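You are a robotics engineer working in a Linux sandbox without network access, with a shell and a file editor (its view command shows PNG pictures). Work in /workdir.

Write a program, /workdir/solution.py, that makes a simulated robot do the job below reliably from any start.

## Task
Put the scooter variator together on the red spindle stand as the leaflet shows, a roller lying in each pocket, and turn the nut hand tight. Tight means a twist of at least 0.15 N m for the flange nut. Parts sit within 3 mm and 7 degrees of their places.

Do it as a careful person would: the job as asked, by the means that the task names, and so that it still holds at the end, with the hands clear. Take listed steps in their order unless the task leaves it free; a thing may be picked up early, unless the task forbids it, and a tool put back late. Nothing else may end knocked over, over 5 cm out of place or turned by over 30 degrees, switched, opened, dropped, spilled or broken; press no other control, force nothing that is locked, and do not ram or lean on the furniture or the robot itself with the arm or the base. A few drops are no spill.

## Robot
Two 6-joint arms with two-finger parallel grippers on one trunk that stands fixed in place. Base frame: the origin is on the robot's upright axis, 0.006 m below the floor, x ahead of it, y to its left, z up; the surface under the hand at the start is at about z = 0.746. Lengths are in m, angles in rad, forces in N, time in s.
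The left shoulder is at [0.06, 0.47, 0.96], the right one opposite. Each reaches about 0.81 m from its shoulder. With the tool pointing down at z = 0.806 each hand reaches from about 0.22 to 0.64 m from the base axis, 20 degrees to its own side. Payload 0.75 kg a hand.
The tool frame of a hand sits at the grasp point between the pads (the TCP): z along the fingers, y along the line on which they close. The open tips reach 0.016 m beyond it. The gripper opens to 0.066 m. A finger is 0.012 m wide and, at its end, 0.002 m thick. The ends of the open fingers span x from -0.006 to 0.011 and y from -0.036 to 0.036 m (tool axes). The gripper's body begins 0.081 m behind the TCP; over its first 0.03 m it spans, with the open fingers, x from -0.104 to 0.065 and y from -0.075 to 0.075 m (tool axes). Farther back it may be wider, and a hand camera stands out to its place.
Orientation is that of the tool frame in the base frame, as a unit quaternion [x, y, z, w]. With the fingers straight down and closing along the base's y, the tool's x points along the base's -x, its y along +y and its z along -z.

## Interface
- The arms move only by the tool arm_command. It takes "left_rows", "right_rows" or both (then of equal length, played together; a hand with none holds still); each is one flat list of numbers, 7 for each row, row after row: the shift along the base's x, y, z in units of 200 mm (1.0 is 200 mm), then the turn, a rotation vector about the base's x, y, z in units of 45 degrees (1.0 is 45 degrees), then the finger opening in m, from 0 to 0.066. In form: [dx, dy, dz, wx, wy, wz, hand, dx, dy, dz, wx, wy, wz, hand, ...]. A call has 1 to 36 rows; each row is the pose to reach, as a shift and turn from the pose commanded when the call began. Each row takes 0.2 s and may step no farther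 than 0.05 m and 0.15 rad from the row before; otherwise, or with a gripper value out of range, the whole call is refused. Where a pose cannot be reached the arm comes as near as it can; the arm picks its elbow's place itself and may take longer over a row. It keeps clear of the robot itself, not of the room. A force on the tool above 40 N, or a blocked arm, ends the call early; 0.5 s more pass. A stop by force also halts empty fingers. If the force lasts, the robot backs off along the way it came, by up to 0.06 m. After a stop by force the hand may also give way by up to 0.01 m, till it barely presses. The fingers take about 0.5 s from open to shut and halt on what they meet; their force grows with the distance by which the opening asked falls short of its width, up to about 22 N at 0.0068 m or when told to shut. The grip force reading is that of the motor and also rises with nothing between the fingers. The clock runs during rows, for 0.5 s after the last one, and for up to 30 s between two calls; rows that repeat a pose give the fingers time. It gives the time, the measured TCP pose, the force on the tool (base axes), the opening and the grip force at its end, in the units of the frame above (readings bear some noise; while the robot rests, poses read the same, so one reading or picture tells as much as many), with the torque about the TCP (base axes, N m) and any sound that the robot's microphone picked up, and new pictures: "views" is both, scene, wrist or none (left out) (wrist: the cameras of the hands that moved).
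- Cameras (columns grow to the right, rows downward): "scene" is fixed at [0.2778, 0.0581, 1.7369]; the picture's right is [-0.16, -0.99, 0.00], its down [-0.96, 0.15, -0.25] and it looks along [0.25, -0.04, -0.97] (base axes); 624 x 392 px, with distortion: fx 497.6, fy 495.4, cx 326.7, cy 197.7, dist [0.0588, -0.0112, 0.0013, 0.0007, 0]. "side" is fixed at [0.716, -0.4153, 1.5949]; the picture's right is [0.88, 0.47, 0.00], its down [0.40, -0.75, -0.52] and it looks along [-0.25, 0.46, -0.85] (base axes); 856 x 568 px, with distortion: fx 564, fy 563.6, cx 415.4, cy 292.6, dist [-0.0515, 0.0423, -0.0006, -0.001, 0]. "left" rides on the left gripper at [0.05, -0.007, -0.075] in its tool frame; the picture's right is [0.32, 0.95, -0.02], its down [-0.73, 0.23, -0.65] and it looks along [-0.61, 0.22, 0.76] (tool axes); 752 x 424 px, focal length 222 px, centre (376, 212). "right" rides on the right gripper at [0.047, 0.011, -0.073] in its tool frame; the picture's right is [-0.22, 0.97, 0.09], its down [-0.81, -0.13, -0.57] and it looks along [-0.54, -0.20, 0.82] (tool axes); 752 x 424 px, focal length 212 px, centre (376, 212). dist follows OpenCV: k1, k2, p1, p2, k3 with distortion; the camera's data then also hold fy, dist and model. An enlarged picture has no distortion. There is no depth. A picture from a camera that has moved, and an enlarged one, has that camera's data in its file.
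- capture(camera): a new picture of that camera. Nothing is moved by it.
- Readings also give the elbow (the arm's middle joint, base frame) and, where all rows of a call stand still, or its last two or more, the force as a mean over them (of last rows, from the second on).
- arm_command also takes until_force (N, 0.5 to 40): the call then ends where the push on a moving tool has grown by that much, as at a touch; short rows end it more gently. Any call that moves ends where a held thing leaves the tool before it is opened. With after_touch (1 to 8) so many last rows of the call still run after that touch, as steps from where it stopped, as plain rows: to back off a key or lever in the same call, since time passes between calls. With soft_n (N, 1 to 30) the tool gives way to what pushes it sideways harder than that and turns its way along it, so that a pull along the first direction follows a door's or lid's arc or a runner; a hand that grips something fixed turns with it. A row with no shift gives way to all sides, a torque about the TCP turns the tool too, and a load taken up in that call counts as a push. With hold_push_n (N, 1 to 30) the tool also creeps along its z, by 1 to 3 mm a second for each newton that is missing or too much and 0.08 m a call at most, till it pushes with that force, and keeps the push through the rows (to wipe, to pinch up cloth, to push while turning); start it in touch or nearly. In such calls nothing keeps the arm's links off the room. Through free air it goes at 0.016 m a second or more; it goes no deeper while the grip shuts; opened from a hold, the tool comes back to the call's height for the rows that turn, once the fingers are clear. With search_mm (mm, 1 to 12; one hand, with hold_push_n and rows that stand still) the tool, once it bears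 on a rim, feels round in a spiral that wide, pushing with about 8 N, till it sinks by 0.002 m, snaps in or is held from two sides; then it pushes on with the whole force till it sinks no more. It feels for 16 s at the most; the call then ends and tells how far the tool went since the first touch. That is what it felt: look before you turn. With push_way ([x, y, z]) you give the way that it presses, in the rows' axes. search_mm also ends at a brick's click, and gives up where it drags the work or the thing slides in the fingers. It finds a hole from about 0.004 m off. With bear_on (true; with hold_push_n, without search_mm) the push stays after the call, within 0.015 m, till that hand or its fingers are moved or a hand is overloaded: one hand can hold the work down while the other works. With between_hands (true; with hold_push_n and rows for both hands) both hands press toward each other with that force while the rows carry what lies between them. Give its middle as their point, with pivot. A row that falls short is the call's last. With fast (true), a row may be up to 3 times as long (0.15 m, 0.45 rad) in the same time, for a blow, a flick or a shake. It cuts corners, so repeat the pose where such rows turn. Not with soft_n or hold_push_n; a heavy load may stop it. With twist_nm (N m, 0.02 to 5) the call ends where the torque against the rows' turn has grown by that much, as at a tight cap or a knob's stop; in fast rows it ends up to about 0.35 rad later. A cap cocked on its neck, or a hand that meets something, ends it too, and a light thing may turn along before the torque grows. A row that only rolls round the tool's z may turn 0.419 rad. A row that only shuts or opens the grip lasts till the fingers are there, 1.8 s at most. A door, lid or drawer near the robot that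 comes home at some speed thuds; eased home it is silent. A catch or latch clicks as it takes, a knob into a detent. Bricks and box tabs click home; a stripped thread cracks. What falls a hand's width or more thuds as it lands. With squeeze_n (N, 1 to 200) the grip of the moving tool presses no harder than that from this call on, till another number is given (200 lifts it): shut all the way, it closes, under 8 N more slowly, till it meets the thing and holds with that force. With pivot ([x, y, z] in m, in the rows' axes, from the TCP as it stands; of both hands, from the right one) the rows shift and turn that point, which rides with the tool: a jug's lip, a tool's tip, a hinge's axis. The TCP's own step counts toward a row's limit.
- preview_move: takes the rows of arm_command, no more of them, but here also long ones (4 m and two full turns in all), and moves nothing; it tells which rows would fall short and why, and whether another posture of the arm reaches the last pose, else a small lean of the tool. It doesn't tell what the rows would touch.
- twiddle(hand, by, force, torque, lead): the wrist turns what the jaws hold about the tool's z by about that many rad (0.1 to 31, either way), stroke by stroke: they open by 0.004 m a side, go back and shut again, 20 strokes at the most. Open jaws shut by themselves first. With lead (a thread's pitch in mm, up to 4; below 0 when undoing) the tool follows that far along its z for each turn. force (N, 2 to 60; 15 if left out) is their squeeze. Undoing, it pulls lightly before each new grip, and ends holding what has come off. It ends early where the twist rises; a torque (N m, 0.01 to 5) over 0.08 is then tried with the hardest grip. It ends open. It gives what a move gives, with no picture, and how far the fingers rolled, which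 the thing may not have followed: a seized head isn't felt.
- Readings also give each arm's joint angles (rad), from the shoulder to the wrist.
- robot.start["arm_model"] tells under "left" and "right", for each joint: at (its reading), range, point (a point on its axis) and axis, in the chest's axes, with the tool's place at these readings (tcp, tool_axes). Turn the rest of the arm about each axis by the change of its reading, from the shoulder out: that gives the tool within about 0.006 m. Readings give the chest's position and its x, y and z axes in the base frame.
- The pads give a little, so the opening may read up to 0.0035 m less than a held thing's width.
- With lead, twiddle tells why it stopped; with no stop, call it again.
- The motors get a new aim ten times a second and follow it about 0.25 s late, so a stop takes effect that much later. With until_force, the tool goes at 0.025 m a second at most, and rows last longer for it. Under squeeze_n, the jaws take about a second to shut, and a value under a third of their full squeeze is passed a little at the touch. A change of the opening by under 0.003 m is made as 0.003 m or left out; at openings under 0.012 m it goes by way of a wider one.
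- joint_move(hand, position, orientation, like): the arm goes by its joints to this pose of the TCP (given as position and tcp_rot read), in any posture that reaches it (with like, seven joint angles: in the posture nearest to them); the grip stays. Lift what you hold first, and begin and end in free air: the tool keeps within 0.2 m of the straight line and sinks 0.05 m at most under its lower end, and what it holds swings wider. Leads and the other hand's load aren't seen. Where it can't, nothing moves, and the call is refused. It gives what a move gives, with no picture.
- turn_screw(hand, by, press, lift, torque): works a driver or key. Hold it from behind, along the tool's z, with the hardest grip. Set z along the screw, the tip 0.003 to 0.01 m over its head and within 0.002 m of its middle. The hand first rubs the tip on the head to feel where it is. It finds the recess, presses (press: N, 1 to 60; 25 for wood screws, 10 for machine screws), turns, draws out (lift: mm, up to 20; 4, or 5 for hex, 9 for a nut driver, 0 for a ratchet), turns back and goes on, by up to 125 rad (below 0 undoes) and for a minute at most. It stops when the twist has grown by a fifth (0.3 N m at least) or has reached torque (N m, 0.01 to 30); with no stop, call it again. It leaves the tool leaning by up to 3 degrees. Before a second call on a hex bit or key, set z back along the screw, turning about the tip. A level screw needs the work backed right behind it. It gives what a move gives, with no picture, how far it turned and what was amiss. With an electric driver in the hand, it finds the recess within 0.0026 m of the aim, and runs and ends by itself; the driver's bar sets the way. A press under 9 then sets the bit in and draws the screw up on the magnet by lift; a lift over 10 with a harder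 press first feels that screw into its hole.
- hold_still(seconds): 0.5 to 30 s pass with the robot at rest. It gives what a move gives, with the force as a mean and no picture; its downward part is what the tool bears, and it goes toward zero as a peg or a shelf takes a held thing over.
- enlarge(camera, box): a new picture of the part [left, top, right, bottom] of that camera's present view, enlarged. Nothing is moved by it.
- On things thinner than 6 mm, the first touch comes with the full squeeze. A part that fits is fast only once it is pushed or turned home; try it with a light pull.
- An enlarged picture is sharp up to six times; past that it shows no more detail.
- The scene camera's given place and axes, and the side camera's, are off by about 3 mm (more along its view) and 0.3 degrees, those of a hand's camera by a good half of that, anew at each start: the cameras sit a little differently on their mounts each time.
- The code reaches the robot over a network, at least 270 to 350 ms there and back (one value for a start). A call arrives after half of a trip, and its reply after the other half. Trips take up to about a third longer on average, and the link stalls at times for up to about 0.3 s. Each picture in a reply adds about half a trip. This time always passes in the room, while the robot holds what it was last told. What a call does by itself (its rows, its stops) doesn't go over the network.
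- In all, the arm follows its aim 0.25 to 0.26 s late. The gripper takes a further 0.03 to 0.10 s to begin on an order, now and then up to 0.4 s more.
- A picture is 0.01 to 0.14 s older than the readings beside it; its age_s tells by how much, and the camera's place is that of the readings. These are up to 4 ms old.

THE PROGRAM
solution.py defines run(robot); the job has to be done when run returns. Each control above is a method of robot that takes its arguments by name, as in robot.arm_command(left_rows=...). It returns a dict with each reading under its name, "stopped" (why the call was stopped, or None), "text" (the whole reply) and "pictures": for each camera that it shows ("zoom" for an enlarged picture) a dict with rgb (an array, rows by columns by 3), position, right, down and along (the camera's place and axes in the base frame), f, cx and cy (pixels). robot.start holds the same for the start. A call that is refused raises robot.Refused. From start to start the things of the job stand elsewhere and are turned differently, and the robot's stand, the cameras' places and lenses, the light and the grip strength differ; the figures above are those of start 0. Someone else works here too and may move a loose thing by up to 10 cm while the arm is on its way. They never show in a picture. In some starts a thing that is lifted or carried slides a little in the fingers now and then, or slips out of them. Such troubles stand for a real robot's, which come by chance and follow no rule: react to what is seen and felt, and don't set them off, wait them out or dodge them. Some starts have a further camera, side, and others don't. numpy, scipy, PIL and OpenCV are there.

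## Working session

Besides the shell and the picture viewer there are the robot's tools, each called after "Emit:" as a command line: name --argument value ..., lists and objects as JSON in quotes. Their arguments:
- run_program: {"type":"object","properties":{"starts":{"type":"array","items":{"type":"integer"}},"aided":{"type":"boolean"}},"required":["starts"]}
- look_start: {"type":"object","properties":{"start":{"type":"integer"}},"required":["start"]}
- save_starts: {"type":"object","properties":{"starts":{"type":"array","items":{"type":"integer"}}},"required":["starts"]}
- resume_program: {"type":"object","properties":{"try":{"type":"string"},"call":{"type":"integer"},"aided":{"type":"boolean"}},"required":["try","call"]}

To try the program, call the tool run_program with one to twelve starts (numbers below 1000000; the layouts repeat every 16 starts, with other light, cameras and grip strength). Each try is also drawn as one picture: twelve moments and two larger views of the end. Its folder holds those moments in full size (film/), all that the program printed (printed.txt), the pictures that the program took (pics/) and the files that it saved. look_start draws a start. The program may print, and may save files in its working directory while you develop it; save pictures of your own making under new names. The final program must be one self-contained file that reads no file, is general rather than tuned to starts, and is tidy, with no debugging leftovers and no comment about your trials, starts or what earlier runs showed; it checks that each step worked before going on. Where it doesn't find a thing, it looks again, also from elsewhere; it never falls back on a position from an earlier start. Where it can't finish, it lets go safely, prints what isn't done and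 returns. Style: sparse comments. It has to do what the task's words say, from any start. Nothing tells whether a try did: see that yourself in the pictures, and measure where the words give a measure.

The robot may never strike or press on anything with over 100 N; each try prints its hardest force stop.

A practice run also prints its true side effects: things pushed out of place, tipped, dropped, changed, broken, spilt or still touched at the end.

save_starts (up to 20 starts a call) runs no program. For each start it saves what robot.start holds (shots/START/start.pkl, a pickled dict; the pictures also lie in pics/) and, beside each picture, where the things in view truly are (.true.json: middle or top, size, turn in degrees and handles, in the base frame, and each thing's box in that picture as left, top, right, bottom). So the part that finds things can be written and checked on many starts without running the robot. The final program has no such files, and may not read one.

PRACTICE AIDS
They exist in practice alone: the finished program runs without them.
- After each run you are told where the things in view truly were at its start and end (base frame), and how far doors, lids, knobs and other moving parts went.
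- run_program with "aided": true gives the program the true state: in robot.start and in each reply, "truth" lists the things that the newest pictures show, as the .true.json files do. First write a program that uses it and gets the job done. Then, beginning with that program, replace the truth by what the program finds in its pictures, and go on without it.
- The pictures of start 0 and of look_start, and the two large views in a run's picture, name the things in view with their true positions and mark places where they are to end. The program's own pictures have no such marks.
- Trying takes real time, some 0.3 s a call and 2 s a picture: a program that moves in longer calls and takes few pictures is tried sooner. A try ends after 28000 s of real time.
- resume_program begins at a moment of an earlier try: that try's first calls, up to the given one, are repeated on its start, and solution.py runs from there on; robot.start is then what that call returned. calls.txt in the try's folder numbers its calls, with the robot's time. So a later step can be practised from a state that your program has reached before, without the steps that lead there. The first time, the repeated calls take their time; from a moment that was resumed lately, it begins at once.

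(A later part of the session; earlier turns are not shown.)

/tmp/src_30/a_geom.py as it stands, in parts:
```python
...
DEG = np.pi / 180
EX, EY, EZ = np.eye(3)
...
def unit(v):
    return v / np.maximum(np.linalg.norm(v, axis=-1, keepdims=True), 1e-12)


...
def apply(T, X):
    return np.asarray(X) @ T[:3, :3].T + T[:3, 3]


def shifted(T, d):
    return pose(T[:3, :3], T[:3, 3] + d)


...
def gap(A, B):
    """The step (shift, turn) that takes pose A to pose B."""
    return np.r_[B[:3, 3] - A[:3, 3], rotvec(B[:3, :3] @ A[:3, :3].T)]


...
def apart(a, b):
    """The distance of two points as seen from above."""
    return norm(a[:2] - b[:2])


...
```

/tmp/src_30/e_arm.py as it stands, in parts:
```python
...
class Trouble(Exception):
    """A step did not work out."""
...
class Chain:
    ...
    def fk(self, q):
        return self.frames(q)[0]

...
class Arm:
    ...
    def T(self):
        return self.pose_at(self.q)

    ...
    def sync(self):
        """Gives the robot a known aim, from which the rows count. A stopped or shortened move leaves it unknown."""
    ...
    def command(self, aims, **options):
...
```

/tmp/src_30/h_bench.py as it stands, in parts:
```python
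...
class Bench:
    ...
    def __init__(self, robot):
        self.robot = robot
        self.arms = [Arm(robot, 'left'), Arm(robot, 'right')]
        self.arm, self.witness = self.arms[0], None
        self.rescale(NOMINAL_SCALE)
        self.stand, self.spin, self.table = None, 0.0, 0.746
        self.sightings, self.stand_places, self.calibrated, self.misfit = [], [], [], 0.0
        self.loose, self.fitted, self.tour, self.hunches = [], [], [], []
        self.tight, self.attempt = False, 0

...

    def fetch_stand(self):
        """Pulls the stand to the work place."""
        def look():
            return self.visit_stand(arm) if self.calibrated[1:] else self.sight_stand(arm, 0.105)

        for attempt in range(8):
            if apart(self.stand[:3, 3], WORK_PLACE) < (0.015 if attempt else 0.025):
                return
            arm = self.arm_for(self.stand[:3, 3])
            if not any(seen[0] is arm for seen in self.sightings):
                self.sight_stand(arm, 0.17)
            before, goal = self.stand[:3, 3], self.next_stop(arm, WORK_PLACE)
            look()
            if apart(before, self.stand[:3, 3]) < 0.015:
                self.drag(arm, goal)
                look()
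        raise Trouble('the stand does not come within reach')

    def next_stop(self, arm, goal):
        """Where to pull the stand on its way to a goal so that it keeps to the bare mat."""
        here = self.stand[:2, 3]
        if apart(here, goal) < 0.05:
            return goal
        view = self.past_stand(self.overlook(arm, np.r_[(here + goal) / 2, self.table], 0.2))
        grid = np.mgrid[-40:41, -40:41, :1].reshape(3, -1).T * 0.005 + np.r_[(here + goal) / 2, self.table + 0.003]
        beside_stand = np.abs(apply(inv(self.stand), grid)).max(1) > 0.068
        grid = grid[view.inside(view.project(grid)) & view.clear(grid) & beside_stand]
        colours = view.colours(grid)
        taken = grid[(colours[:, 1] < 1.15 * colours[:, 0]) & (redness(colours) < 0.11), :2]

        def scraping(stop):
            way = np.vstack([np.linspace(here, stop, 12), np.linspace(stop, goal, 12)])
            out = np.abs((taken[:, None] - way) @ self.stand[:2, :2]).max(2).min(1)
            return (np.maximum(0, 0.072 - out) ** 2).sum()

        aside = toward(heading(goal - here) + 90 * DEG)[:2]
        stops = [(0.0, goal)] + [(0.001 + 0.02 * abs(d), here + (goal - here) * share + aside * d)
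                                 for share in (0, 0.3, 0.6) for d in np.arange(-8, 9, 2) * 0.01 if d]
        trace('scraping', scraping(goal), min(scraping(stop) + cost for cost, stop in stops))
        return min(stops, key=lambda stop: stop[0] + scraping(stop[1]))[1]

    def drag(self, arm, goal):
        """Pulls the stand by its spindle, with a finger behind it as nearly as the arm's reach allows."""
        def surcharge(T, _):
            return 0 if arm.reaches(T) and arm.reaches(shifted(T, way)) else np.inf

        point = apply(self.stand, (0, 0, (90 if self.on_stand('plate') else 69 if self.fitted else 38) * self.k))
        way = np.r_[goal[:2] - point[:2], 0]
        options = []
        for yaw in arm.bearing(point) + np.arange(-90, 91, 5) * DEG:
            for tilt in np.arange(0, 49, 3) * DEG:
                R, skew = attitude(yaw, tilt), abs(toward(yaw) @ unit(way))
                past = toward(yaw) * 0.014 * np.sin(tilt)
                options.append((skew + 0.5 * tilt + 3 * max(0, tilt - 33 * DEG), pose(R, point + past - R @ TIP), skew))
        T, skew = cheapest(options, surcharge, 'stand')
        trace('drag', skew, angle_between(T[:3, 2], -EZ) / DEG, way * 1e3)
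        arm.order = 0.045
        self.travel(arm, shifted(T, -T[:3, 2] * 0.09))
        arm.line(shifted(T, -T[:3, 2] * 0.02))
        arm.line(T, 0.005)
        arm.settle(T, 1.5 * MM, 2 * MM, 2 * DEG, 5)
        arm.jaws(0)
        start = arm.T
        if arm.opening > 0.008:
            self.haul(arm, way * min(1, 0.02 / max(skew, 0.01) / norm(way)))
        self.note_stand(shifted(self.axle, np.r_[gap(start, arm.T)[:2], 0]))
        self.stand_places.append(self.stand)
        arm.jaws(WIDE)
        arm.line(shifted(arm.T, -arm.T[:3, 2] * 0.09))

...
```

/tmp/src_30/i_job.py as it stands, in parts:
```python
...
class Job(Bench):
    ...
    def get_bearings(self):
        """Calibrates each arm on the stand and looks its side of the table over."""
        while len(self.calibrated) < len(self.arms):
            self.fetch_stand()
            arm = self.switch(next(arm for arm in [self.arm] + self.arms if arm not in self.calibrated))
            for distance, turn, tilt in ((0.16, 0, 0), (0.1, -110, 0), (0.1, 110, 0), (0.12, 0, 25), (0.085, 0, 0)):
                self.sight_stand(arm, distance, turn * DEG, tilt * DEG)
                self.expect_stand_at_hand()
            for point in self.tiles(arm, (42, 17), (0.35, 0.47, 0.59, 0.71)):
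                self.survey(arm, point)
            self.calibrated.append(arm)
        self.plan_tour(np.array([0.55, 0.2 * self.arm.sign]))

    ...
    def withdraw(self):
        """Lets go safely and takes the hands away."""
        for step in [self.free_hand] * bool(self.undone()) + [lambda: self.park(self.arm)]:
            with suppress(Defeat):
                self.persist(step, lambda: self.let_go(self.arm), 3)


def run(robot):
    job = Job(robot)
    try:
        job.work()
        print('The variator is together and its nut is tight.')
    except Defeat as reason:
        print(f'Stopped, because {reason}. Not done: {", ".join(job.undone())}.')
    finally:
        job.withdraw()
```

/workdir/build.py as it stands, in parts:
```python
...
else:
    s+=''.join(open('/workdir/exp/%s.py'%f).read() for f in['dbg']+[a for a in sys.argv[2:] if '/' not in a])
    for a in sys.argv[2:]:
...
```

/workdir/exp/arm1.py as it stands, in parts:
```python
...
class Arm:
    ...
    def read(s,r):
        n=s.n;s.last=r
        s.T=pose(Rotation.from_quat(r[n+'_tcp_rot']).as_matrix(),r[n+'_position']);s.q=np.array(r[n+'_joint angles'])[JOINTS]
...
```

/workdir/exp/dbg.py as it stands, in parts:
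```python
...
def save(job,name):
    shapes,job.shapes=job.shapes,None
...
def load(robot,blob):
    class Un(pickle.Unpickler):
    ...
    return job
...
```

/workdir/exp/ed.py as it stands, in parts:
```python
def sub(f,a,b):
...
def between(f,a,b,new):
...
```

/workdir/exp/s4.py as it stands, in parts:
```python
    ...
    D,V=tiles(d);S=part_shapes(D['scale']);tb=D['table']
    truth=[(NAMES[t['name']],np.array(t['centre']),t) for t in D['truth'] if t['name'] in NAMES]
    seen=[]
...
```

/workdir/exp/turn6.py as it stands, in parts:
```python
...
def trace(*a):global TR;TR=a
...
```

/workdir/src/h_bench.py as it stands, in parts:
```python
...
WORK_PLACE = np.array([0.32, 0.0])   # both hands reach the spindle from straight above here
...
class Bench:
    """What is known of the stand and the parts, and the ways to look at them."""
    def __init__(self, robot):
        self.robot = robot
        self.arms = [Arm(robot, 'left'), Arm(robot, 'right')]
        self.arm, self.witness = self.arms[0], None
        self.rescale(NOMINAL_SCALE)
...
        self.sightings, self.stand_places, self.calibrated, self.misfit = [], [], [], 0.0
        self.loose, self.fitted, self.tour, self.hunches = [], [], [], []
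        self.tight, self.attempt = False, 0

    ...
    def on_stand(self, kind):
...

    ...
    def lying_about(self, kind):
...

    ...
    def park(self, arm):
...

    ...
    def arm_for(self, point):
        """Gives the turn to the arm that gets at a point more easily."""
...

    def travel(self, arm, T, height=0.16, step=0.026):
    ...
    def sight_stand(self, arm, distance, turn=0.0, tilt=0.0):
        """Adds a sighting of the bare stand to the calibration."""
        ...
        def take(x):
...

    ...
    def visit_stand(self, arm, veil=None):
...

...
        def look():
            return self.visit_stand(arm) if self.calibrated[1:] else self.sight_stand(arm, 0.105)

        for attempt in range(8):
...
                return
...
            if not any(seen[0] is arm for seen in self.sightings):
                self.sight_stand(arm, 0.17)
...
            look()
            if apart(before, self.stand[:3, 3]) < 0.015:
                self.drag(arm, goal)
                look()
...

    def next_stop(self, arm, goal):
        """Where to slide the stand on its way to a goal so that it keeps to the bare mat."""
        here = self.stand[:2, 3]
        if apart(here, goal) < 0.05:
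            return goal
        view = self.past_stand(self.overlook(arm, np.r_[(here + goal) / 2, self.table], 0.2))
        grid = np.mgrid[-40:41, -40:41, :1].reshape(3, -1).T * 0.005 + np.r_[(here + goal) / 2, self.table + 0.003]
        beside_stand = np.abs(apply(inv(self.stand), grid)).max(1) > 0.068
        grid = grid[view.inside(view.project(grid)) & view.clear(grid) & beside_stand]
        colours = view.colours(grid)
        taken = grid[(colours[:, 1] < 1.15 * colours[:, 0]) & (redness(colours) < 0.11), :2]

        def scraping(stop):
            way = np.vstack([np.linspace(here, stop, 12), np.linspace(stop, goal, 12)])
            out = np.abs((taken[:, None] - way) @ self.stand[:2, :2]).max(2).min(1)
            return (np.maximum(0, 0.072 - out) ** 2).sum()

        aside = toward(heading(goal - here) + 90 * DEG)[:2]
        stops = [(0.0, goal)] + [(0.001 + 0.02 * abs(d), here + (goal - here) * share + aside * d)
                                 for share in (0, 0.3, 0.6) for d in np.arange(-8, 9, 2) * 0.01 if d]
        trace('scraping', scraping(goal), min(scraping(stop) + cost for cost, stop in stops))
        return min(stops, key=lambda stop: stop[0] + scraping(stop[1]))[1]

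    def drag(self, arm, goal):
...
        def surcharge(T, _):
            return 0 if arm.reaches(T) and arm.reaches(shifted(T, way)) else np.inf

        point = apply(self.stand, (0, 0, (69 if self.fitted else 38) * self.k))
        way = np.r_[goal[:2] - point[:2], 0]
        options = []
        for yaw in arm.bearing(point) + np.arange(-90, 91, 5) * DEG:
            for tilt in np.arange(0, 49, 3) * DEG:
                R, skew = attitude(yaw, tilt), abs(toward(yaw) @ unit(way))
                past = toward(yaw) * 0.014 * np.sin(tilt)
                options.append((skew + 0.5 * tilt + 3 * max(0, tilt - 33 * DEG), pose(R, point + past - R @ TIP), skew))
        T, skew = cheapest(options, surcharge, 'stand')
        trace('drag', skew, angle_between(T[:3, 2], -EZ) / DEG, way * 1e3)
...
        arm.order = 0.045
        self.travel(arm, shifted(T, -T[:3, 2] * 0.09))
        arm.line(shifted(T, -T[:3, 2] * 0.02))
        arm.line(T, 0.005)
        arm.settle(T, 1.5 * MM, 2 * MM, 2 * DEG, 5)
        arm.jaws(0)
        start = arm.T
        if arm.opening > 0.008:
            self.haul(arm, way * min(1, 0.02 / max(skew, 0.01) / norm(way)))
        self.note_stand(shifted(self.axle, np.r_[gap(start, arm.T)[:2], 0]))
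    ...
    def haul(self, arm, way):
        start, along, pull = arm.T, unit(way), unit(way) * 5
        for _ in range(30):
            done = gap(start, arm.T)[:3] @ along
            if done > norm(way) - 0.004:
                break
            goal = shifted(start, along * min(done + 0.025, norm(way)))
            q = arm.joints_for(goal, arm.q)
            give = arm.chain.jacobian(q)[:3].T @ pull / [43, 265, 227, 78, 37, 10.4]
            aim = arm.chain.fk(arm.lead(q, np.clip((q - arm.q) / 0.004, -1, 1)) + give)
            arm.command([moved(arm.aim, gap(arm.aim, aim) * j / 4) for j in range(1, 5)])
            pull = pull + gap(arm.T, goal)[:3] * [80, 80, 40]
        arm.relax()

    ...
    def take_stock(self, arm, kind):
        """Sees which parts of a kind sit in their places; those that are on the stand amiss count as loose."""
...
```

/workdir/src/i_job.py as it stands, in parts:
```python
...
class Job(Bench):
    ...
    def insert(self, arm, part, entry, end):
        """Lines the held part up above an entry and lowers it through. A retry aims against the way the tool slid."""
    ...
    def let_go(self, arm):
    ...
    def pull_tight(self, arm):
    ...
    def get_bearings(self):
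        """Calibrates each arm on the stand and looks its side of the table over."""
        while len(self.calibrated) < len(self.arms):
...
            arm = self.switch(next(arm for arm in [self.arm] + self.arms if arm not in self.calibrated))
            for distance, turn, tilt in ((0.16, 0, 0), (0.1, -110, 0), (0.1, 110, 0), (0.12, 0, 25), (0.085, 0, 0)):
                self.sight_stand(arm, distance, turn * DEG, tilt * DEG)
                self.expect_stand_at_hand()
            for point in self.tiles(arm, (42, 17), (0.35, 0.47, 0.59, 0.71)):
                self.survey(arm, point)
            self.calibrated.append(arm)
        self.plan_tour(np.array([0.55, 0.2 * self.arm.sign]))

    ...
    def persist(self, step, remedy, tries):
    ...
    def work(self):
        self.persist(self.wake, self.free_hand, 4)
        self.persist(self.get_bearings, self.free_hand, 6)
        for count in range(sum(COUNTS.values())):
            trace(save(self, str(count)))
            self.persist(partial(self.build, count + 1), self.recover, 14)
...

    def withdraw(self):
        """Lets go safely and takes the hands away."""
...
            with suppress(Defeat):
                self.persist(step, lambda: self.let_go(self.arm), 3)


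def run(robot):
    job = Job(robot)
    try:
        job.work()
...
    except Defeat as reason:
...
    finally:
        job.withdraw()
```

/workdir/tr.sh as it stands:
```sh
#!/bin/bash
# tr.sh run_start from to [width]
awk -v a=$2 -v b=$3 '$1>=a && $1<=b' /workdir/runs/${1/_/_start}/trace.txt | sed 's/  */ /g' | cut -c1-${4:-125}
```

View /workdir/runs/030_start157/film.png

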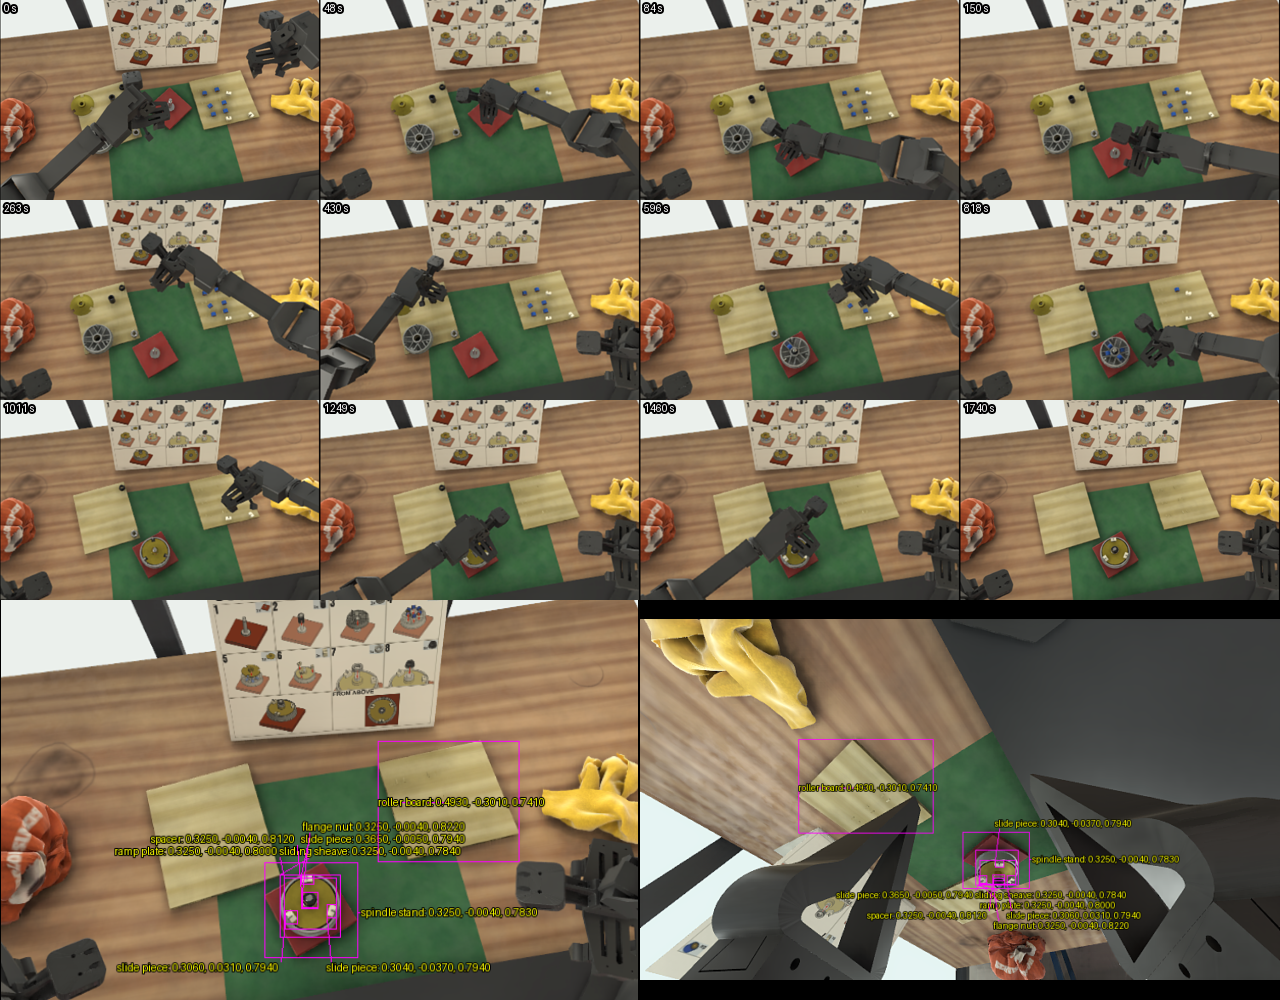

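```bash
cd /workdir && diff -r src /tmp/src_30 && cat > /tmp/e2.py <<'EOF'
import sys;sys.path.insert(0,'/workdir/exp')
from ed import *
sub('src/h_bench.py','''        self.stand, self.spin, self.table = None, 0.0, 0.746
''','''        self.stand, self.taken_from, self.spin, self.table = None, None, 0.0, 0.746
''')
between('src/h_bench.py','    def fetch_stand(self):','    def next_stop','''    def move_stand(self, place):
        def look():
            return self.visit_stand(arm) if self.calibrated[1:] else self.sight_stand(arm, 0.105)

        for attempt in range(8):
            if apart(self.stand[:3, 3], place) < (0.015 if attempt else 0.025):
                return
            arm = self.arm_for(max(self.stand[:2, 3], place, key=partial(apart, WORK_PLACE)))
            if not any(seen[0] is arm for seen in self.sightings):
                self.sight_stand(arm, 0.17)
            before, goal = self.stand[:3, 3], self.next_stop(arm, place)
            look()
            if apart(before, self.stand[:3, 3]) < 0.015:
                self.drag(arm, goal)
                look()
        raise Trouble('the stand does not slide to where it should')

''')
sub('src/h_bench.py','''"""Where to pull the stand on its way''','''"""Where to slide the stand on its way''')
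sub('src/h_bench.py','''"""Pulls the stand by its spindle, with a finger behind it as nearly as the arm's reach allows."""''','''"""Slides the stand by its spindle or the plate's hub, with a finger behind it as nearly as the reach allows."""''')
sub('src/h_bench.py','''(90 if self.on_stand('plate') else 69 if self.fitted else 38)''','''(69 if self.fitted else 38)''')
sub('src/h_bench.py','''        arm.order = 0.045
        self.travel(arm, shifted(T, -T[:3, 2] * 0.09))''','''        if self.taken_from is None:
            self.taken_from = self.stand[:2, 3]
        arm.order = 0.045
        self.travel(arm, shifted(T, -T[:3, 2] * 0.09))''')
s=open('/workdir/src/i_job.py').read().replace('self.fetch_stand()','self.move_stand(WORK_PLACE)');open('/workdir/src/i_job.py','w').write(s)
sub('src/i_job.py','''            self.persist(partial(self.build, count + 1), self.recover, 14)
''','''            self.persist(partial(self.build, count + 1), self.recover, 14)
        trace(save(self, '14'))
        if self.taken_from is not None:
            self.persist(partial(self.move_stand, self.taken_from), self.free_hand, 3)
''')
sub('src/i_job.py','''        for step in [self.free_hand] * bool(self.undone()) + [lambda: self.park(self.arm)]:''','''        for step in (self.free_hand, lambda: self.park(self.arm)):''')
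sub('src/i_job.py','''        print('The variator is together and its nut is tight.')
    except Defeat as reason:
        print(f'Stopped, because {reason}. Not done: {", ".join(job.undone())}.')''','''        print('The variator is together, its nut is tight and the stand is back in its place.')
    except Defeat as reason:
        undone = job.undone() + ['putting the stand back'] * (job.taken_from is not None)
        print(f'Stopped, because {reason}. Not done: {", ".join(undone)}.')''')
EOF
python3 /tmp/e2.py
cat > exp/t_back.py <<'EOF'
def tell(job,name):
    r=job.robot.capture(camera='scene')
    out=[]
    for t in r['truth']:
        if any(w in t['name'] for w in('stand','nut','plate','board')):out.append('%s %s %s'%(t['name'],np.round(np.array(t.get('middle',t.get('top')))*1e3),[v for k,v in t.items() if 'turn' in k]))
    print(name,NC[0],'; '.join(out))
def rest(job):
    job.taken_from=home=job.stand_places[0][:2,3];print('home',home*1e3)
    for n in range(len(job.fitted),14):job.persist(partial(job.build,n+1),job.recover,5)
    save(job,'14')
    for place in (home,WORK_PLACE)*2:
        job.park(job.arm);tell(job,'before')
        job.persist(partial(job.move_stand,place),job.free_hand,3)
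    job.park(job.arm);tell(job,'end')
    arm=job.arm;part=job.on_stand('nut')[0];job.visit_stand(arm);job.tight=False;job.take_stock(arm,'nut');part=job.lying_about('nut')[0]
    job.take(arm,part);print('tight',job.pull_tight(arm));job.let_go(arm);job.park(arm);tell(job,'retried')
EOF
python3 -c "
import json;d=json.load(open('/workdir/shots/0/pics/000_scene.true.json'));print(str(d)[:500])"
python3 build.py dev t_back 'runs/025_start153/state_*_9.pkl'
```

```text
{'time_s': 0.0, 'things': [{'name': 'spindle stand', 'centre': [0.554, -0.003, 0.791], 'size': [0.119, 0.119, 0.092], 'yaw': 8.0, 'tilt': 0, 'foot_top_z': [0.746, 0.837], 'box': [300, 149, 372, 217]}, {'name': 'drive boss', 'centre': [0.444, 0.138, 0.773], 'size': [0.023, 0.023, 0.033], 'yaw': -46.0, 'tilt': 0, 'foot_top_z': [0.756, 0.789], 'box': [267, 239, 280, 253]}, {'name': 'sliding sheave', 'centre': [0.422, 0.268, 0.776], 'size': [0.103, 0.103, 0.045], 'yaw': 57.0, 'tilt': 19, 'foot_top_z
runs/025_start153/state_0576_9.pkl 576
```

```bash
cd /workdir && cat > /tmp/e3.py <<'EOF'
import sys;sys.path.insert(0,'/workdir/exp')
from ed import *
sub('src/h_bench.py','''        point = apply(self.stand, (0, 0, (69 if self.fitted else 38) * self.k))
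''','''        height = 90 if self.on_stand('plate') and not self.on_stand('nut') else 69 if self.fitted else 38
        point = apply(self.stand, EZ * height * self.k)
''')
sub('src/h_bench.py','''"""Slides the stand by its spindle or the plate's hub, with a finger behind it as nearly as the reach allows."""''','''"""Slides the stand by its spindle or the clamped hub, with a finger behind it as nearly as the reach allows."""''')
sub('exp/t_back.py',"t.get('middle',t.get('top'))","t['centre']")
sub('exp/t_back.py',"[v for k,v in t.items() if 'turn' in k]","(t['yaw'],t['tilt'])")
EOF
python3 /tmp/e3.py; python3 build.py dev t_back 'runs/025_start153/state_*_9.pkl'
```

```text
runs/025_start153/state_0576_9.pkl 576
```

Emit:
resume_program --try "025_start153" --call 576 --aided true

```text
start 153: the program ran to its end; ended at 1776 s after 380 calls; force stops 0; side effects: cv plate is still touched; cv spacer is still touched; picture: runs/031_start153/film.png
truly, at the start (base frame, m): spindle stand middle [0.539, 0.053, 0.797], turned 157.0 degrees; drive boss middle [0.655, 0.166, 0.776], turned 28.0 degrees; sliding sheave middle [0.515, 0.377, 0.782], turned -107.0 degrees; blue roller middle [0.463, -0.063, 0.768], turned -104.0 degrees; blue roller middle [0.449, -0.119, 0.768], turned -104.0 degrees; blue roller middle [0.506, -0.088, 0.768], turned 78.0 degrees; blue roller middle [0.496, -0.131, 0.768], turned -104.0 degrees; blue roller middle [0.557, -0.086, 0.768], turned -104.0 degrees; blue roller middle [0.543, -0.143, 0.768], turned -104.0 degrees; ramp plate middle [0.674, 0.326, 0.766], turned -143.0 degrees; slide piece middle [0.562, -0.241, 0.767], turned -19.0 degrees; slide piece middle [0.479, -0.198, 0.767], turned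 -77.0 degrees; slide piece middle [0.522, -0.266, 0.757], turned -36.0 degrees; spacer middle [0.478, 0.247, 0.763], turned -22.0 degrees; flange nut middle [0.529, 0.193, 0.764], turned 161.0 degrees; roller board middle [0.493, -0.141, 0.755], turned -104.0 degrees
truly, at the end (base frame, m): spindle stand middle [0.393, 0.07, 0.797], turned 169.0 degrees; sliding sheave middle [0.394, 0.07, 0.798], turned -146.0 degrees; ramp plate middle [0.394, 0.069, 0.814], turned -146.0 degrees; slide piece middle [0.434, 0.072, 0.809], turned 8.0 degrees; slide piece middle [0.376, 0.034, 0.809], turned -116.0 degrees; slide piece middle [0.371, 0.102, 0.809], turned 124.0 degrees; spacer middle [0.393, 0.07, 0.826], turned -51.0 degrees; flange nut middle [0.393, 0.07, 0.837], turned -54.0 degrees; roller board middle [0.492, -0.146, 0.755], turned -102.0 degrees; sheave board middle [0.575, 0.278, 0.754], turned -101.0 degrees; yellow cloth middle [0.433, -0.453, 0.773], its own corners [[0.52, -0.519, 0.757], [0.504, -0.439, 0.751], [0.49, -0.359, 0.75], [0.35, -0.523, 0.751]], 24% lying open; variator leaflet middle [0.833, 0.019, 0.882], turned -99.0 degrees
home [521.6  35.2]
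before 854 spindle stand [299. -12. 797.] (162.0, 0); ramp plate [299. -12. 814.] (-154.0, 0); flange nut [299. -12. 837.] (-62.0, 0); roller board [ 492. -146.  755.] (-102.0, 0)
before 896 spindle stand [525.  34. 797.] (170.0, 0); ramp plate [526.  34. 814.] (-146.0, 0); flange nut [525.  34. 837.] (-54.0, 0); roller board [ 492. -146.  755.] (-102.0, 0)
<run_path>.Defeat: stopped in row 4 (left hand): the arm was blocked (hand on something outside); the commanded pose is now the measured one
calls 956 sim 1776 real 1193 cpu 35 4 setbacks
```

```bash
cd /workdir && ./tr.sh 031_153 850 960 220; ls runs/031_start153 | grep state; grep -h " cal " runs/025_start153/trace.txt | head -4
```

```text
851 locate group 0.72 0.66 1337 [300.4 -8.5 754.1] d [ 1.3 -0.2 -0.2] [-0.1 -0.2 -1.1]
851 locate nut 0.78 0.71 235 [300.3 -8.5 834.9] d [-0.1 0. -5.9] [ 0.4 -0.7 31.3]
852 locate nut 0.83 0.60 236 [300.2 -8.4 835.3] d [-0.2 0.1 -0.6] [-0. -0.1 0.5]
852 RESULT nut 0.8287 0.5971 [-0.2 0.1 -0.6] 0.09034 -58.25
856 scraping 0.04843 0.002289
858 locate group 0.75 0.67 1476 [300.1 -8.7 753.9] d [-0.3 -0.2 -0.2] [-0.1 -0.2 -0. ]
858 cheapest stand 0.01789
858 drag 0.01789 0 [55. 72.1 0. ]
873 locate group 0.73 0.64 1479 [353.2 61.8 752.2] d [-0.3 -0. -1.7] [-0.1 -0. 2.9]
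875 scraping 0.0003357 0.0003357
877 locate group 0.73 0.65 1481 [353.1 61.9 752.6] d [-0.1 0.1 0.4] [-0.1 -0.1 0.1]
877 cheapest stand 0.2144
877 drag 0.004928 24 [168.4 -26.7 0. ]
894 locate group 0.73 0.59 1423 [525.1 40.3 751.9] d [-1.8 1.4 -0.7] [ 0.2 -0. 4.9]
898 scraping 0.03775 0.003136
900 locate group 0.73 0.50 1402 [524.9 40.3 751.8] d [-0.2 -0. -0. ] [ 0.2 -0. -0. ]
900 cheapest stand 0.2662
900 drag 0.03059 27 [-134.4 34.7 0. ]
915 locate group 0.76 0.63 1492 [393. 74.5 751.8] d [ 2.1 -0.8 0. ] [-0. -0.1 -0.3]
917 scraping 0.008154 0.008154
919 locate group 0.76 0.62 1467 [392.9 74.7 752. ] d [-0.1 0.2 0.2] [ 0. -0.1 0. ]
919 cheapest stand 0.01014
919 drag 0.01014 0 [-72.9 -74.7 0. ]
926 > arm_command stops so far: 1 | stopped in row 4 (left hand): the arm was blocked (hand on something outside); the commanded pose is now the measured one
926 SETBACK stopped in row 4 (left hand): the arm was blocked (hand on something outside); the commanded pose is now the measured one
927 > arm_command stops so far: 1
928 > arm_command stops so far: 1
929 > arm_command stops so far: 1
930 > joint_move stops so far: 1
931 > arm_command stops so far: 1
932 scraping 9.553e-06 9.553e-06
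933 > arm_command stops so far: 1
934 locate group 0.77 0.68 1482 [393. 74.6 752.1] d [ 0.1 -0.2 0.1] [ 0. -0.2 0.1]
934 cheapest stand 0.008195
934 drag 0.008195 0 [-73. -74.6 0. ]
935 > arm_command stops so far: 1
936 > arm_command stops so far: 1
937 > arm_command stops so far: 1
938 > arm_command stops so far: 1
939 > arm_command stops so far: 1
940 > arm_command stops so far: 1
941 > arm_command stops so far: 2 | stopped in row 4 (left hand): the arm was blocked (hand on something outside); the commanded pose is now the measured one
941 SETBACK stopped in row 4 (left hand): the arm was blocked (hand on something outside); the commanded pose is now the measured one
942 > arm_command stops so far: 2
943 > arm_command stops so far: 2
944 > arm_command stops so far: 2
945 > joint_move stops so far: 2
946 > arm_command stops so far: 2
947 scraping 0.003954 0.003954
948 > arm_command stops so far: 2
949 locate group 0.78 0.69 1490 [393.1 74.5 752. ] d [ 0.1 -0.1 -0.1] [-0. -0.1 0.2]
949 cheapest stand 0.007108
949 drag 0.007108 0 [-73.1 -74.5 0. ]
950 > arm_command stops so far: 2
951 > arm_command stops so far: 2
952 > arm_command stops so far: 2
953 > arm_command stops so far: 2
954 > arm_command stops so far: 2
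955 > arm_command stops so far: 2
956 > arm_command stops so far: 3 | stopped in row 4 (left hand): the arm was blocked (hand on something outside); the commanded pose is now the measured one
956 SETBACK stopped in row 4 (left hand): the arm was blocked (hand on something outside); the commanded pose is now the measured one
956 Traceback (most recent call last):
state_0852_14.pkl
13 cal 2.658 0.961 [535.7  60.4 760.2]
18 cal 7.285 0.9873 [542.1  68.1 751.9]
33 cal 12.21 0.9879 [470.1 108.4 750.6]
38 cal 13.36 0.9879 [470.7 108.4 750.4]
```

View /workdir/runs/031_start153/film.png

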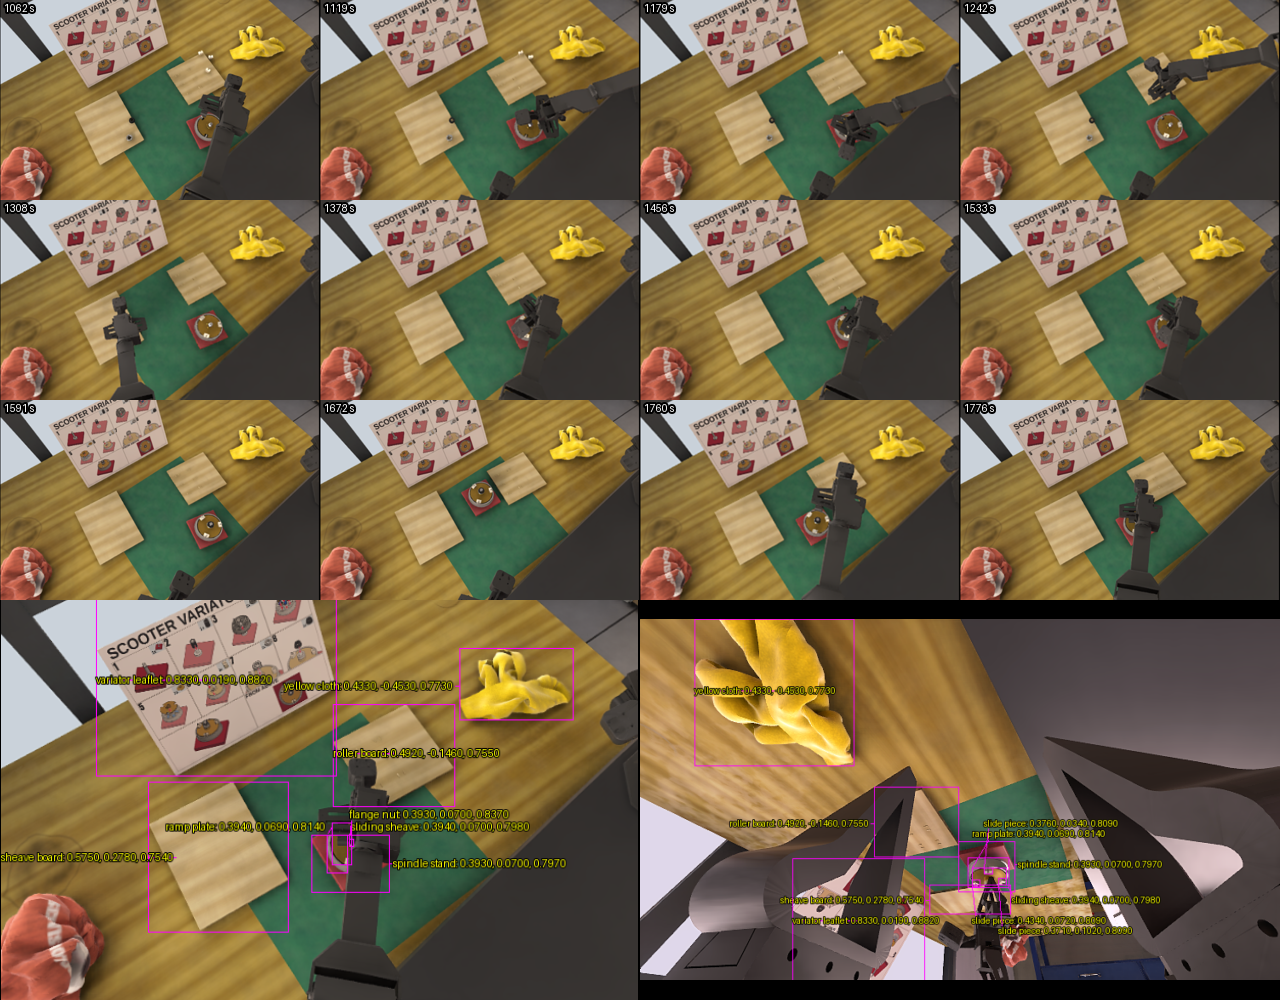

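```bash
cd /workdir && head -3 runs/031_start153/calls.txt; tail -2 runs/031_start153/calls.txt; grep -l "was blocked" runs/*/trace.txt runs/*/printed.txt | head -20; grep -h "was blocked" runs/*/trace.txt | grep -v SETBACK | cut -c1-140 | head -20
cat > /tmp/e4.py <<'EOF'
import sys;sys.path.insert(0,'/workdir/exp')
from ed import *
sub('src/h_bench.py','''            pull = pull + gap(arm.T, goal)[:3] * [80, 80, 40]
''','''            trace('haul', gap(start, arm.T)[:3] * 1e3, gap(start, arm.T)[3:] / DEG, 'lag', gap(arm.chain.fk(arm.q), arm.aim)[:3] * 1e3, 'pull', pull, arm.reply[arm.side + '_force'], arm.opening * 1e3)
            pull = pull + gap(arm.T, goal)[:3] * [80, 80, 40]
''')
EOF
python3 /tmp/e4.py
cat > exp/t_block.py <<'EOF'
def rest(job):
    def probe(self,arm,way):
        start,aim0,along=arm.T,arm.aim,unit(way)
        for step,n in ((.006,1),(.012,1),(.004,4),(.008,4),(.014,4)):
            trace('PROBE',step,n);start=arm.T;arm.sync();aim0=arm.aim;d=0
            try:
                while gap(start,arm.T)[:3]@along<.012 and d<.13:
                    arm.command([shifted(aim0,along*(d+step*j)) for j in range(1,n+1)]);d+=step*n
                    trace('  ',d*1e3,gap(start,arm.T)[:3]*1e3,gap(start,arm.T)[3:]/DEG,arm.reply[arm.side+'_force'],arm.opening*1e3)
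            except Stopped:trace('  STOP',gap(start,arm.T)[:3]*1e3,arm.reply[arm.side+'_force'])
        arm.sync()
    Bench.haul=probe
    job.drag(job.arm,job.stand[:2,3]+[.05,.05])
    job.visit_stand(job.arm)
    job.drag(job.arm,job.stand[:2,3]-[.05,.05])
    job.visit_stand(job.arm)
EOF
python3 build.py dev t_block 'runs/031_start153/state_*_14.pkl'
```

```text
1 1.1 s joint_move
2 5.3 s arm_command
3 6.4 s joint_move
955 1774.3 s arm_command
956 1775.9 s arm_command
runs/031_start153/trace.txt
runs/031_start153/printed.txt
926    > arm_command stops so far: 1 | stopped in row 4 (left hand): the arm was blocked (hand on something outside); the commanded pose is 
941    > arm_command stops so far: 2 | stopped in row 4 (left hand): the arm was blocked (hand on something outside); the commanded pose is 
956    > arm_command stops so far: 3 | stopped in row 4 (left hand): the arm was blocked (hand on something outside); the commanded pose is 
<run_path>.Defeat: stopped in row 4 (left hand): the arm was blocked (hand on something outside); the commanded pose is now the measured one
runs/031_start153/state_0852_14.pkl 852
```

Emit:
resume_program --try "031_start153" --call 852

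```text
start 153: the program ran to its end; ended at 1702 s after 83 calls; force stops 0; side effects: none; picture: runs/032_start153/film.png
truly, at the start (base frame, m): spindle stand middle [0.539, 0.053, 0.797], turned 157.0 degrees; drive boss middle [0.655, 0.166, 0.776], turned 28.0 degrees; sliding sheave middle [0.515, 0.377, 0.782], turned -107.0 degrees; blue roller middle [0.463, -0.063, 0.768], turned -104.0 degrees; blue roller middle [0.449, -0.119, 0.768], turned -104.0 degrees; blue roller middle [0.506, -0.088, 0.768], turned 78.0 degrees; blue roller middle [0.496, -0.131, 0.768], turned -104.0 degrees; blue roller middle [0.557, -0.086, 0.768], turned -104.0 degrees; blue roller middle [0.543, -0.143, 0.768], turned -104.0 degrees; ramp plate middle [0.674, 0.326, 0.766], turned -143.0 degrees; slide piece middle [0.562, -0.241, 0.767], turned -19.0 degrees; slide piece middle [0.479, -0.198, 0.767], turned -77.0 degrees; slide piece middle [0.522, -0.266, 0.757], turned -36.0 degrees; spacer middle [0.478, 0.247, 0.763], turned -22.0 degrees; flange nut middle [0.529, 0.193, 0.764], turned 161.0 degrees; roller board middle [0.493, -0.141, 0.755], turned -104.0 degrees
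truly, at the end (base frame, m): spindle stand middle [0.316, 0.002, 0.797], turned 136.0 degrees; sliding sheave middle [0.316, 0.002, 0.798], turned -178.0 degrees; ramp plate middle [0.316, 0.002, 0.814], turned -177.0 degrees; slide piece middle [0.351, -0.016, 0.809], turned -28.0 degrees; slide piece middle [0.283, -0.018, 0.809], turned -148.0 degrees; slide piece middle [0.315, 0.042, 0.809], turned 92.0 degrees; spacer middle [0.316, 0.002, 0.826], turned -83.0 degrees; flange nut middle [0.316, 0.002, 0.837], turned -86.0 degrees; roller board middle [0.492, -0.146, 0.755], turned -102.0 degrees; yellow cloth middle [0.433, -0.453, 0.773], its own corners [[0.52, -0.519, 0.757], [0.504, -0.439, 0.751], [0.49, -0.359, 0.75], [0.35, -0.523, 0.751]], 24% lying open; sheave board middle [0.575, 0.278, 0.754], turned -101.0 degrees
calls 935 sim 1701 real 674 cpu 3 0 setbacks
```

```bash
cd /workdir && ./tr.sh 032_153 850 1100 150 | grep -v "stops so far: [0-9]*$"
```

```text
852 cheapest stand 0.02931
852 drag 0.02931 0 [50. 50. 0.]
856 PROBE 0.006 1
858 6 [0.2 0.1 0.1] [0. 0. 0.] [5.6, -11.7, 2.6] 25.2
859 12 [0.2 0.3 0. ] [-0.4 -0. -0.2] [6.7, -17.3, 0.3] 25.2
860 18 [0.1 0.7 0.1] [-0.9 0. -0.7] [6.5, -21.4, -2.7] 25.2
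861 24 [0.1 1. 0.1] [-1.2 -0.1 -1.3] [8.1, -26.1, -4.4] 25.2
862 30 [-0.4 2.2 -0. ] [-1.3 0.2 -2. ] [5.5, -25.6, -2.9] 25.2
863 36 [-1.1 3.9 -0.1] [-1.2 0.3 -2.7] [5.1, -24.3, -4.6] 25.2
864 42 [-1.2 4.8 -0.5] [-1.4 0.6 -3.2] [4.1, -26.1, -2.0] 25.2
865 48 [-1.6 6.5 -0.5] [-1.2 0.8 -3.8] [3.1, -26.5, -3.5] 25.2
866 54 [-1.7 8.6 -0.5] [-1.3 1. -4.2] [0.9, -23.4, -3.4] 25.2
867 60 [-1.8 10.2 -0.4] [-1.1 1.2 -4.7] [0.3, -25.6, -3.5] 25.2
868 66 [-0.5 13.7 -0.7] [-1. 1.5 -5. ] [-2.3, -23.8, -3.6] 25.2
869 72 [-0.5 15. -0.7] [-1. 1.7 -5.5] [-2.2, -25.3, -2.3] 25.2
870 78 [ 1.1 17.7 -1.2] [-1.1 1.9 -5.7] [-4.6, -22.4, -2.9] 25.2
870 PROBE 0.012 1
872 12 [-0.8 -0.2 0.8] [-0.7 -0.1 -0.2] [5.6, -15.9, 1.2] 25.2
873 24 [-0.8 -0. 0.7] [-1.2 0.1 -1.1] [5.0, -20.6, -0.8] 25.2
874 36 [-1.2 1.5 0.6] [-1.5 0.2 -2.6] [4.3, -24.6, -3.0] 25.2
875 48 [-2.4 5.6 0.3] [-1.4 0.6 -4.3] [0.4, -22.3, -2.1] 25.2
876 60 [-2.8 9.7 0.1] [-1.5 1.2 -5.4] [-2.0, -24.4, -1.6] 25.2
877 72 [ 2.2 16.2 -0.1] [-1.3 1.6 -5.9] [-2.8, -22.3, -1.9] 25.2
877 PROBE 0.004 4
879 16 [-0.8 -0.6 0.4] [-0.6 0.1 -0.3] [4.4, -15.3, 0.4] 25.2
880 32 [-1. 0.6 0.6] [-1.3 0.2 -2.2] [4.8, -23.0, -4.0] 25.2
881 48 [-1.9 3.9 0.4] [-1.3 0.6 -3.9] [-0.2, -22.5, -3.1] 25.2
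882 64 [-2.4 9.2 0.1] [-1.4 1.4 -5.4] [-2.9, -23.3, -2.7] 25.2
883 80 [13.3 24.4 -0.6] [-0.9 2. -4.4] [-6.2, -16.2, -0.8] 25.2
883 PROBE 0.008 4
885 32 [-0.4 0.3 0.3] [-0.9 0.4 -2.1] [3.4, -20.2, -2.2] 25.5
886 64 [-1.3 7.2 0. ] [-1.4 1.4 -5.7] [-4.3, -21.1, -2.1] 25.5
887 96 [31.3 36.7 -0.6] [-0.9 2.2 -3.8] [-6.3, -9.4, -4.0] 25.5
887 PROBE 0.014 4
889 56 [1.2 4.9 0.1] [-0.9 1.1 -4.3] [-5.5, -14.0, -0.8] 25.9
890 112 [45.9 49.3 0.5] [-0.2 2.2 -4.2] [-17.5, -0.3, -4.4] 25.5
895 locate group 0.58 0.57 1509 [392.5 128.6 751.3] d [ 0.2 -5.4 -2.8] [-0.2 0.3 -8. ]
895 cheapest stand 0.01291
895 drag 0.01291 0 [-50. -50. 0.]
899 PROBE 0.006 1
901 6 [-0.1 0.1 0.3] [-0. -0. 0.1] [1.7, 0.7, 1.8] 25.2
902 12 [-0.3 -0. 0.3] [ 0. -0.2 0.3] [4.3, 0.2, -0.7] 25.2
903 18 [-0.3 -0.1 0.5] [ 0.3 -0.4 0.6] [3.6, 3.3, -1.1] 25.2
904 24 [-0.3 0. 0.5] [ 0.4 -0.5 1. ] [3.0, 6.3, -1.7] 25.2
905 30 [-0.4 -0.1 0.6] [ 0.6 -0.7 1.4] [0.8, 9.9, -1.9] 25.2
906 36 [-0.5 -0.2 0.6] [ 0.7 -0.9 1.9] [4.0, 10.1, -2.2] 25.2
907 42 [-0.5 -0.3 0.7] [ 0.8 -1. 2.5] [-1.7, 16.5, -1.2] 25.2
908 48 [-0.8 -0.5 0.8] [ 1.1 -1.2 2.9] [1.8, 16.5, -0.9] 25.2
909 54 [-0.7 -0.7 0.7] [ 1.1 -1.3 3.7] [-0.5, 20.0, 0.1] 25.2
910 60 [-0.7 -1. 0.8] [ 1.3 -1.5 4.3] [0.2, 21.6, -0.6] 25.2
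911 66 [-0.6 -1.4 1.2] [ 1.4 -1.6 4.9] [2.7, 20.5, 1.6] 24.8
912 72 [-17.2 -20.8 0.9] [ 1.1 -1.8 3.2] [1.9, 13.7, -1.7] 25.2
912 PROBE 0.012 1
914 12 [-1.1 -1.4 -0.1] [ 0.1 -0.2 0. ] [0.7, 3.3, -2.6] 24.8
915 24 [-1.4 -1.4 -0.1] [ 0.4 -0.5 0.6] [-2.7, 11.9, -4.1] 25.2
916 36 [-1.4 -1.8 -0. ] [ 0.7 -0.9 1.8] [-1.6, 15.6, -1.6] 25.2
917 48 [-1.4 -2.3 0.1] [ 1.1 -1.1 2.9] [-1.8, 19.2, -2.0] 25.2
918 60 [-1.3 -2.9 0.2] [ 1.7 -1. 4.2] [-2.0, 25.0, 1.4] 25.2
919 72 [-15.7 -22.3 0.5] [ 1.1 -1.8 3.1] [2.5, 13.4, -1.9] 25.2
919 PROBE 0.004 4
921 16 [-0.4 -0.3 -0.3] [-0. -0. 0.3] [-2.9, 11.0, -2.8] 25.2
922 32 [-0. -0.8 -0.4] [ 0.7 -0.1 1.8] [-3.0, 17.7, -1.4] 25.2
923 48 [ 0.1 -1.4 -0.3] [ 1.4 -0.5 3.5] [-3.8, 23.1, 1.6] 25.5
924 64 [ -7.9 -15.4 0.1] [ 1. -1.2 3.9] [-0.1, 21.3, -0.2] 25.5
924 PROBE 0.008 4
926 32 [ 0.5 0.1 -0.1] [ 1.2 -0.1 1.7] [-4.6, 20.5, 0.2] 25.5
927 64 [ -4.9 -14. 0.5] [ 1.1 -1.2 4.2] [0.7, 23.2, -0.3] 25.5
927 PROBE 0.014 4
929 56 [ -1.5 -11.9 -0.1] [ 1.1 -0.9 3.6] [-2.0, 23.9, 1.0] 25.9
930 112 [-28.6 -53.4 1. ] [ 0.3 -2.1 5.2] [2.0, 22.4, -0.1] 25.9
935 locate group 0.62 0.58 1414 [317. 5.9 753.8] d [-2.1 2.6 2.5] [ 0.1 -0.1 -5.6]
```

```bash
cd /workdir && grep -h " twists " runs/025_start*/trace.txt runs/031_start153/trace.txt | cut -c1-200; ./tr.sh 031_153 760 852 170 | grep -v press | tail -32
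```

```text
786 twists [0.12, 0.15, 0.18, 0.24, 0.29, 0.33, 0.33] 0.0175 0.017
885 twists [0.11, 0.14, 0.26, 0.23, 0.32, 0.31, 0.37] 0.0174 0.0172
744 twists [0.22, 0.23, 0.29, 0.33, 0.36] 0.0175 0.0175
755 twists [0.17, 0.23, 0.23, 0.31, 0.31, 0.35] 0.0174 0.0171
725 twists [0.17, 0.22, 0.23, 0.26, 0.25, 0.39] 0.0168 0.0168
797 twists [0.19, 0.23, 0.25, 0.33, 0.4] 0.0175 0.0173
822 twists [0.15, 0.19, 0.2, 0.19, 0.27, 0.27, 0.33, 0.36] 0.0168 0.0168
763 twists [0.14, 0.17, 0.16, 0.23, 0.27, 0.33, 0.36] 0.0174 0.0173
721 twists [0.15, 0.21, 0.28, 0.31, 0.33] 0.0179 0.0177
1071 twists [0.25, 0.23, 0.28, 0.33, 0.4] 0.0178 0.0178
750 twists [0.15, 0.16, 0.22, 0.24, 0.25, 0.3, 0.31, 0.27, 0.23] 0.0188 0.0177
879 twists [0.19, 0.24, 0.25, 0.29, 0.27, 0.26, 0.21] 0.0189 0.0175
846 twists [0.21, 0.25, 0.3, 0.32, 0.4] 0.0178 0.0178
760 locate group 0.73 0.66 1039 [299.9 -8.8 754.3] d [-0.5 -0.4 0.1] [-0.3 -0.2 0. ]
765 entry 13.3 [ 0. 0. -0.9 -5.7 -5.3 4.6] [0.6, -0.7, -0.8]
770 stroke 3.299 0.07029 [-2.0, 4.8, 2.4]
774 locate nut 0.84 0.77 254 [299. -8.1 840.2] d [0.3 0.7 0.9] [ -0.3 0. -18.4]
779 shut 17.8 18.79 33.4 [-0.3 0.2 0.1] [-0.4, -0.1, 4.0]
782 stroke 2.835 0.01909 [-0.4, 0.6, 3.4]
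786 locate nut 0.83 0.78 253 [299.2 -8.1 839.2] d [0.7 0.9 0.4] [ -0.3 -0. -18.8]
795 shut 17.8 18.79 33 [-0.3 -0.4 -0.7] [2.8, -3.3, 0.0]
798 stroke 2.324 0.02016 [0.2, -0.8, 4.0]
802 locate nut 0.83 0.77 254 [299.2 -8.3 838.2] d [ 0.4 0.4 -0.2] [ -0.4 -0. -19. ]
811 shut 17.8 18.79 33.2 [-0.3 0.3 -1.2] [3.1, -5.2, -0.5]
814 stroke 1.103 -0.0007441 [-0.3, -0.5, 0.9]
818 locate nut 0.83 0.77 253 [299.2 -8.2 837.2] d [0.5 1.1 0.1] [ -0.4 -0.1 -19.4]
821 shut 17.8 18.79 33.3 [-0.3 -0.1 -1.1] [4.0, -6.9, 0.3]
824 stroke 0.2874 0.03988 [-0.5, 2.5, 3.0]
828 locate nut 0.83 0.75 253 [299.1 -8.3 836.1] d [ 0.4 0.4 -0.2] [ -0.3 0. -18.9]
830 shut 17.8 18.79 33 [-0.1 -0.7 1. ] [1.7, -4.1, -0.4]
833 stroke -1.273 0.1677 [0.3, 0.8, 0.8]
837 locate nut 0.80 0.73 207 [299.1 -8.3 835.1] d [0.7 0.5 0.3] [ -0.3 -0. -18.2]
839 shut 17.8 18.79 32.8 [-0.1 -0.2 -0.7] [5.7, -11.3, 0.4]
841 > arm_command stopped in row 3 (left hand): the torque grew by the amount asked; the commanded pose is now the measured one
846 twists [0.21, 0.25, 0.3, 0.32, 0.4] 0.0178 0.0178
851 locate group 0.72 0.66 1337 [300.4 -8.5 754.1] d [ 1.3 -0.2 -0.2] [-0.1 -0.2 -1.1]
851 locate nut 0.78 0.71 235 [300.3 -8.5 834.9] d [-0.1 0. -5.9] [ 0.4 -0.7 31.3]
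852 locate nut 0.83 0.60 236 [300.2 -8.4 835.3] d [-0.2 0.1 -0.6] [-0. -0.1 0.5]
852 RESULT nut 0.8287 0.5971 [-0.2 0.1 -0.6] 0.09034 -58.25
```

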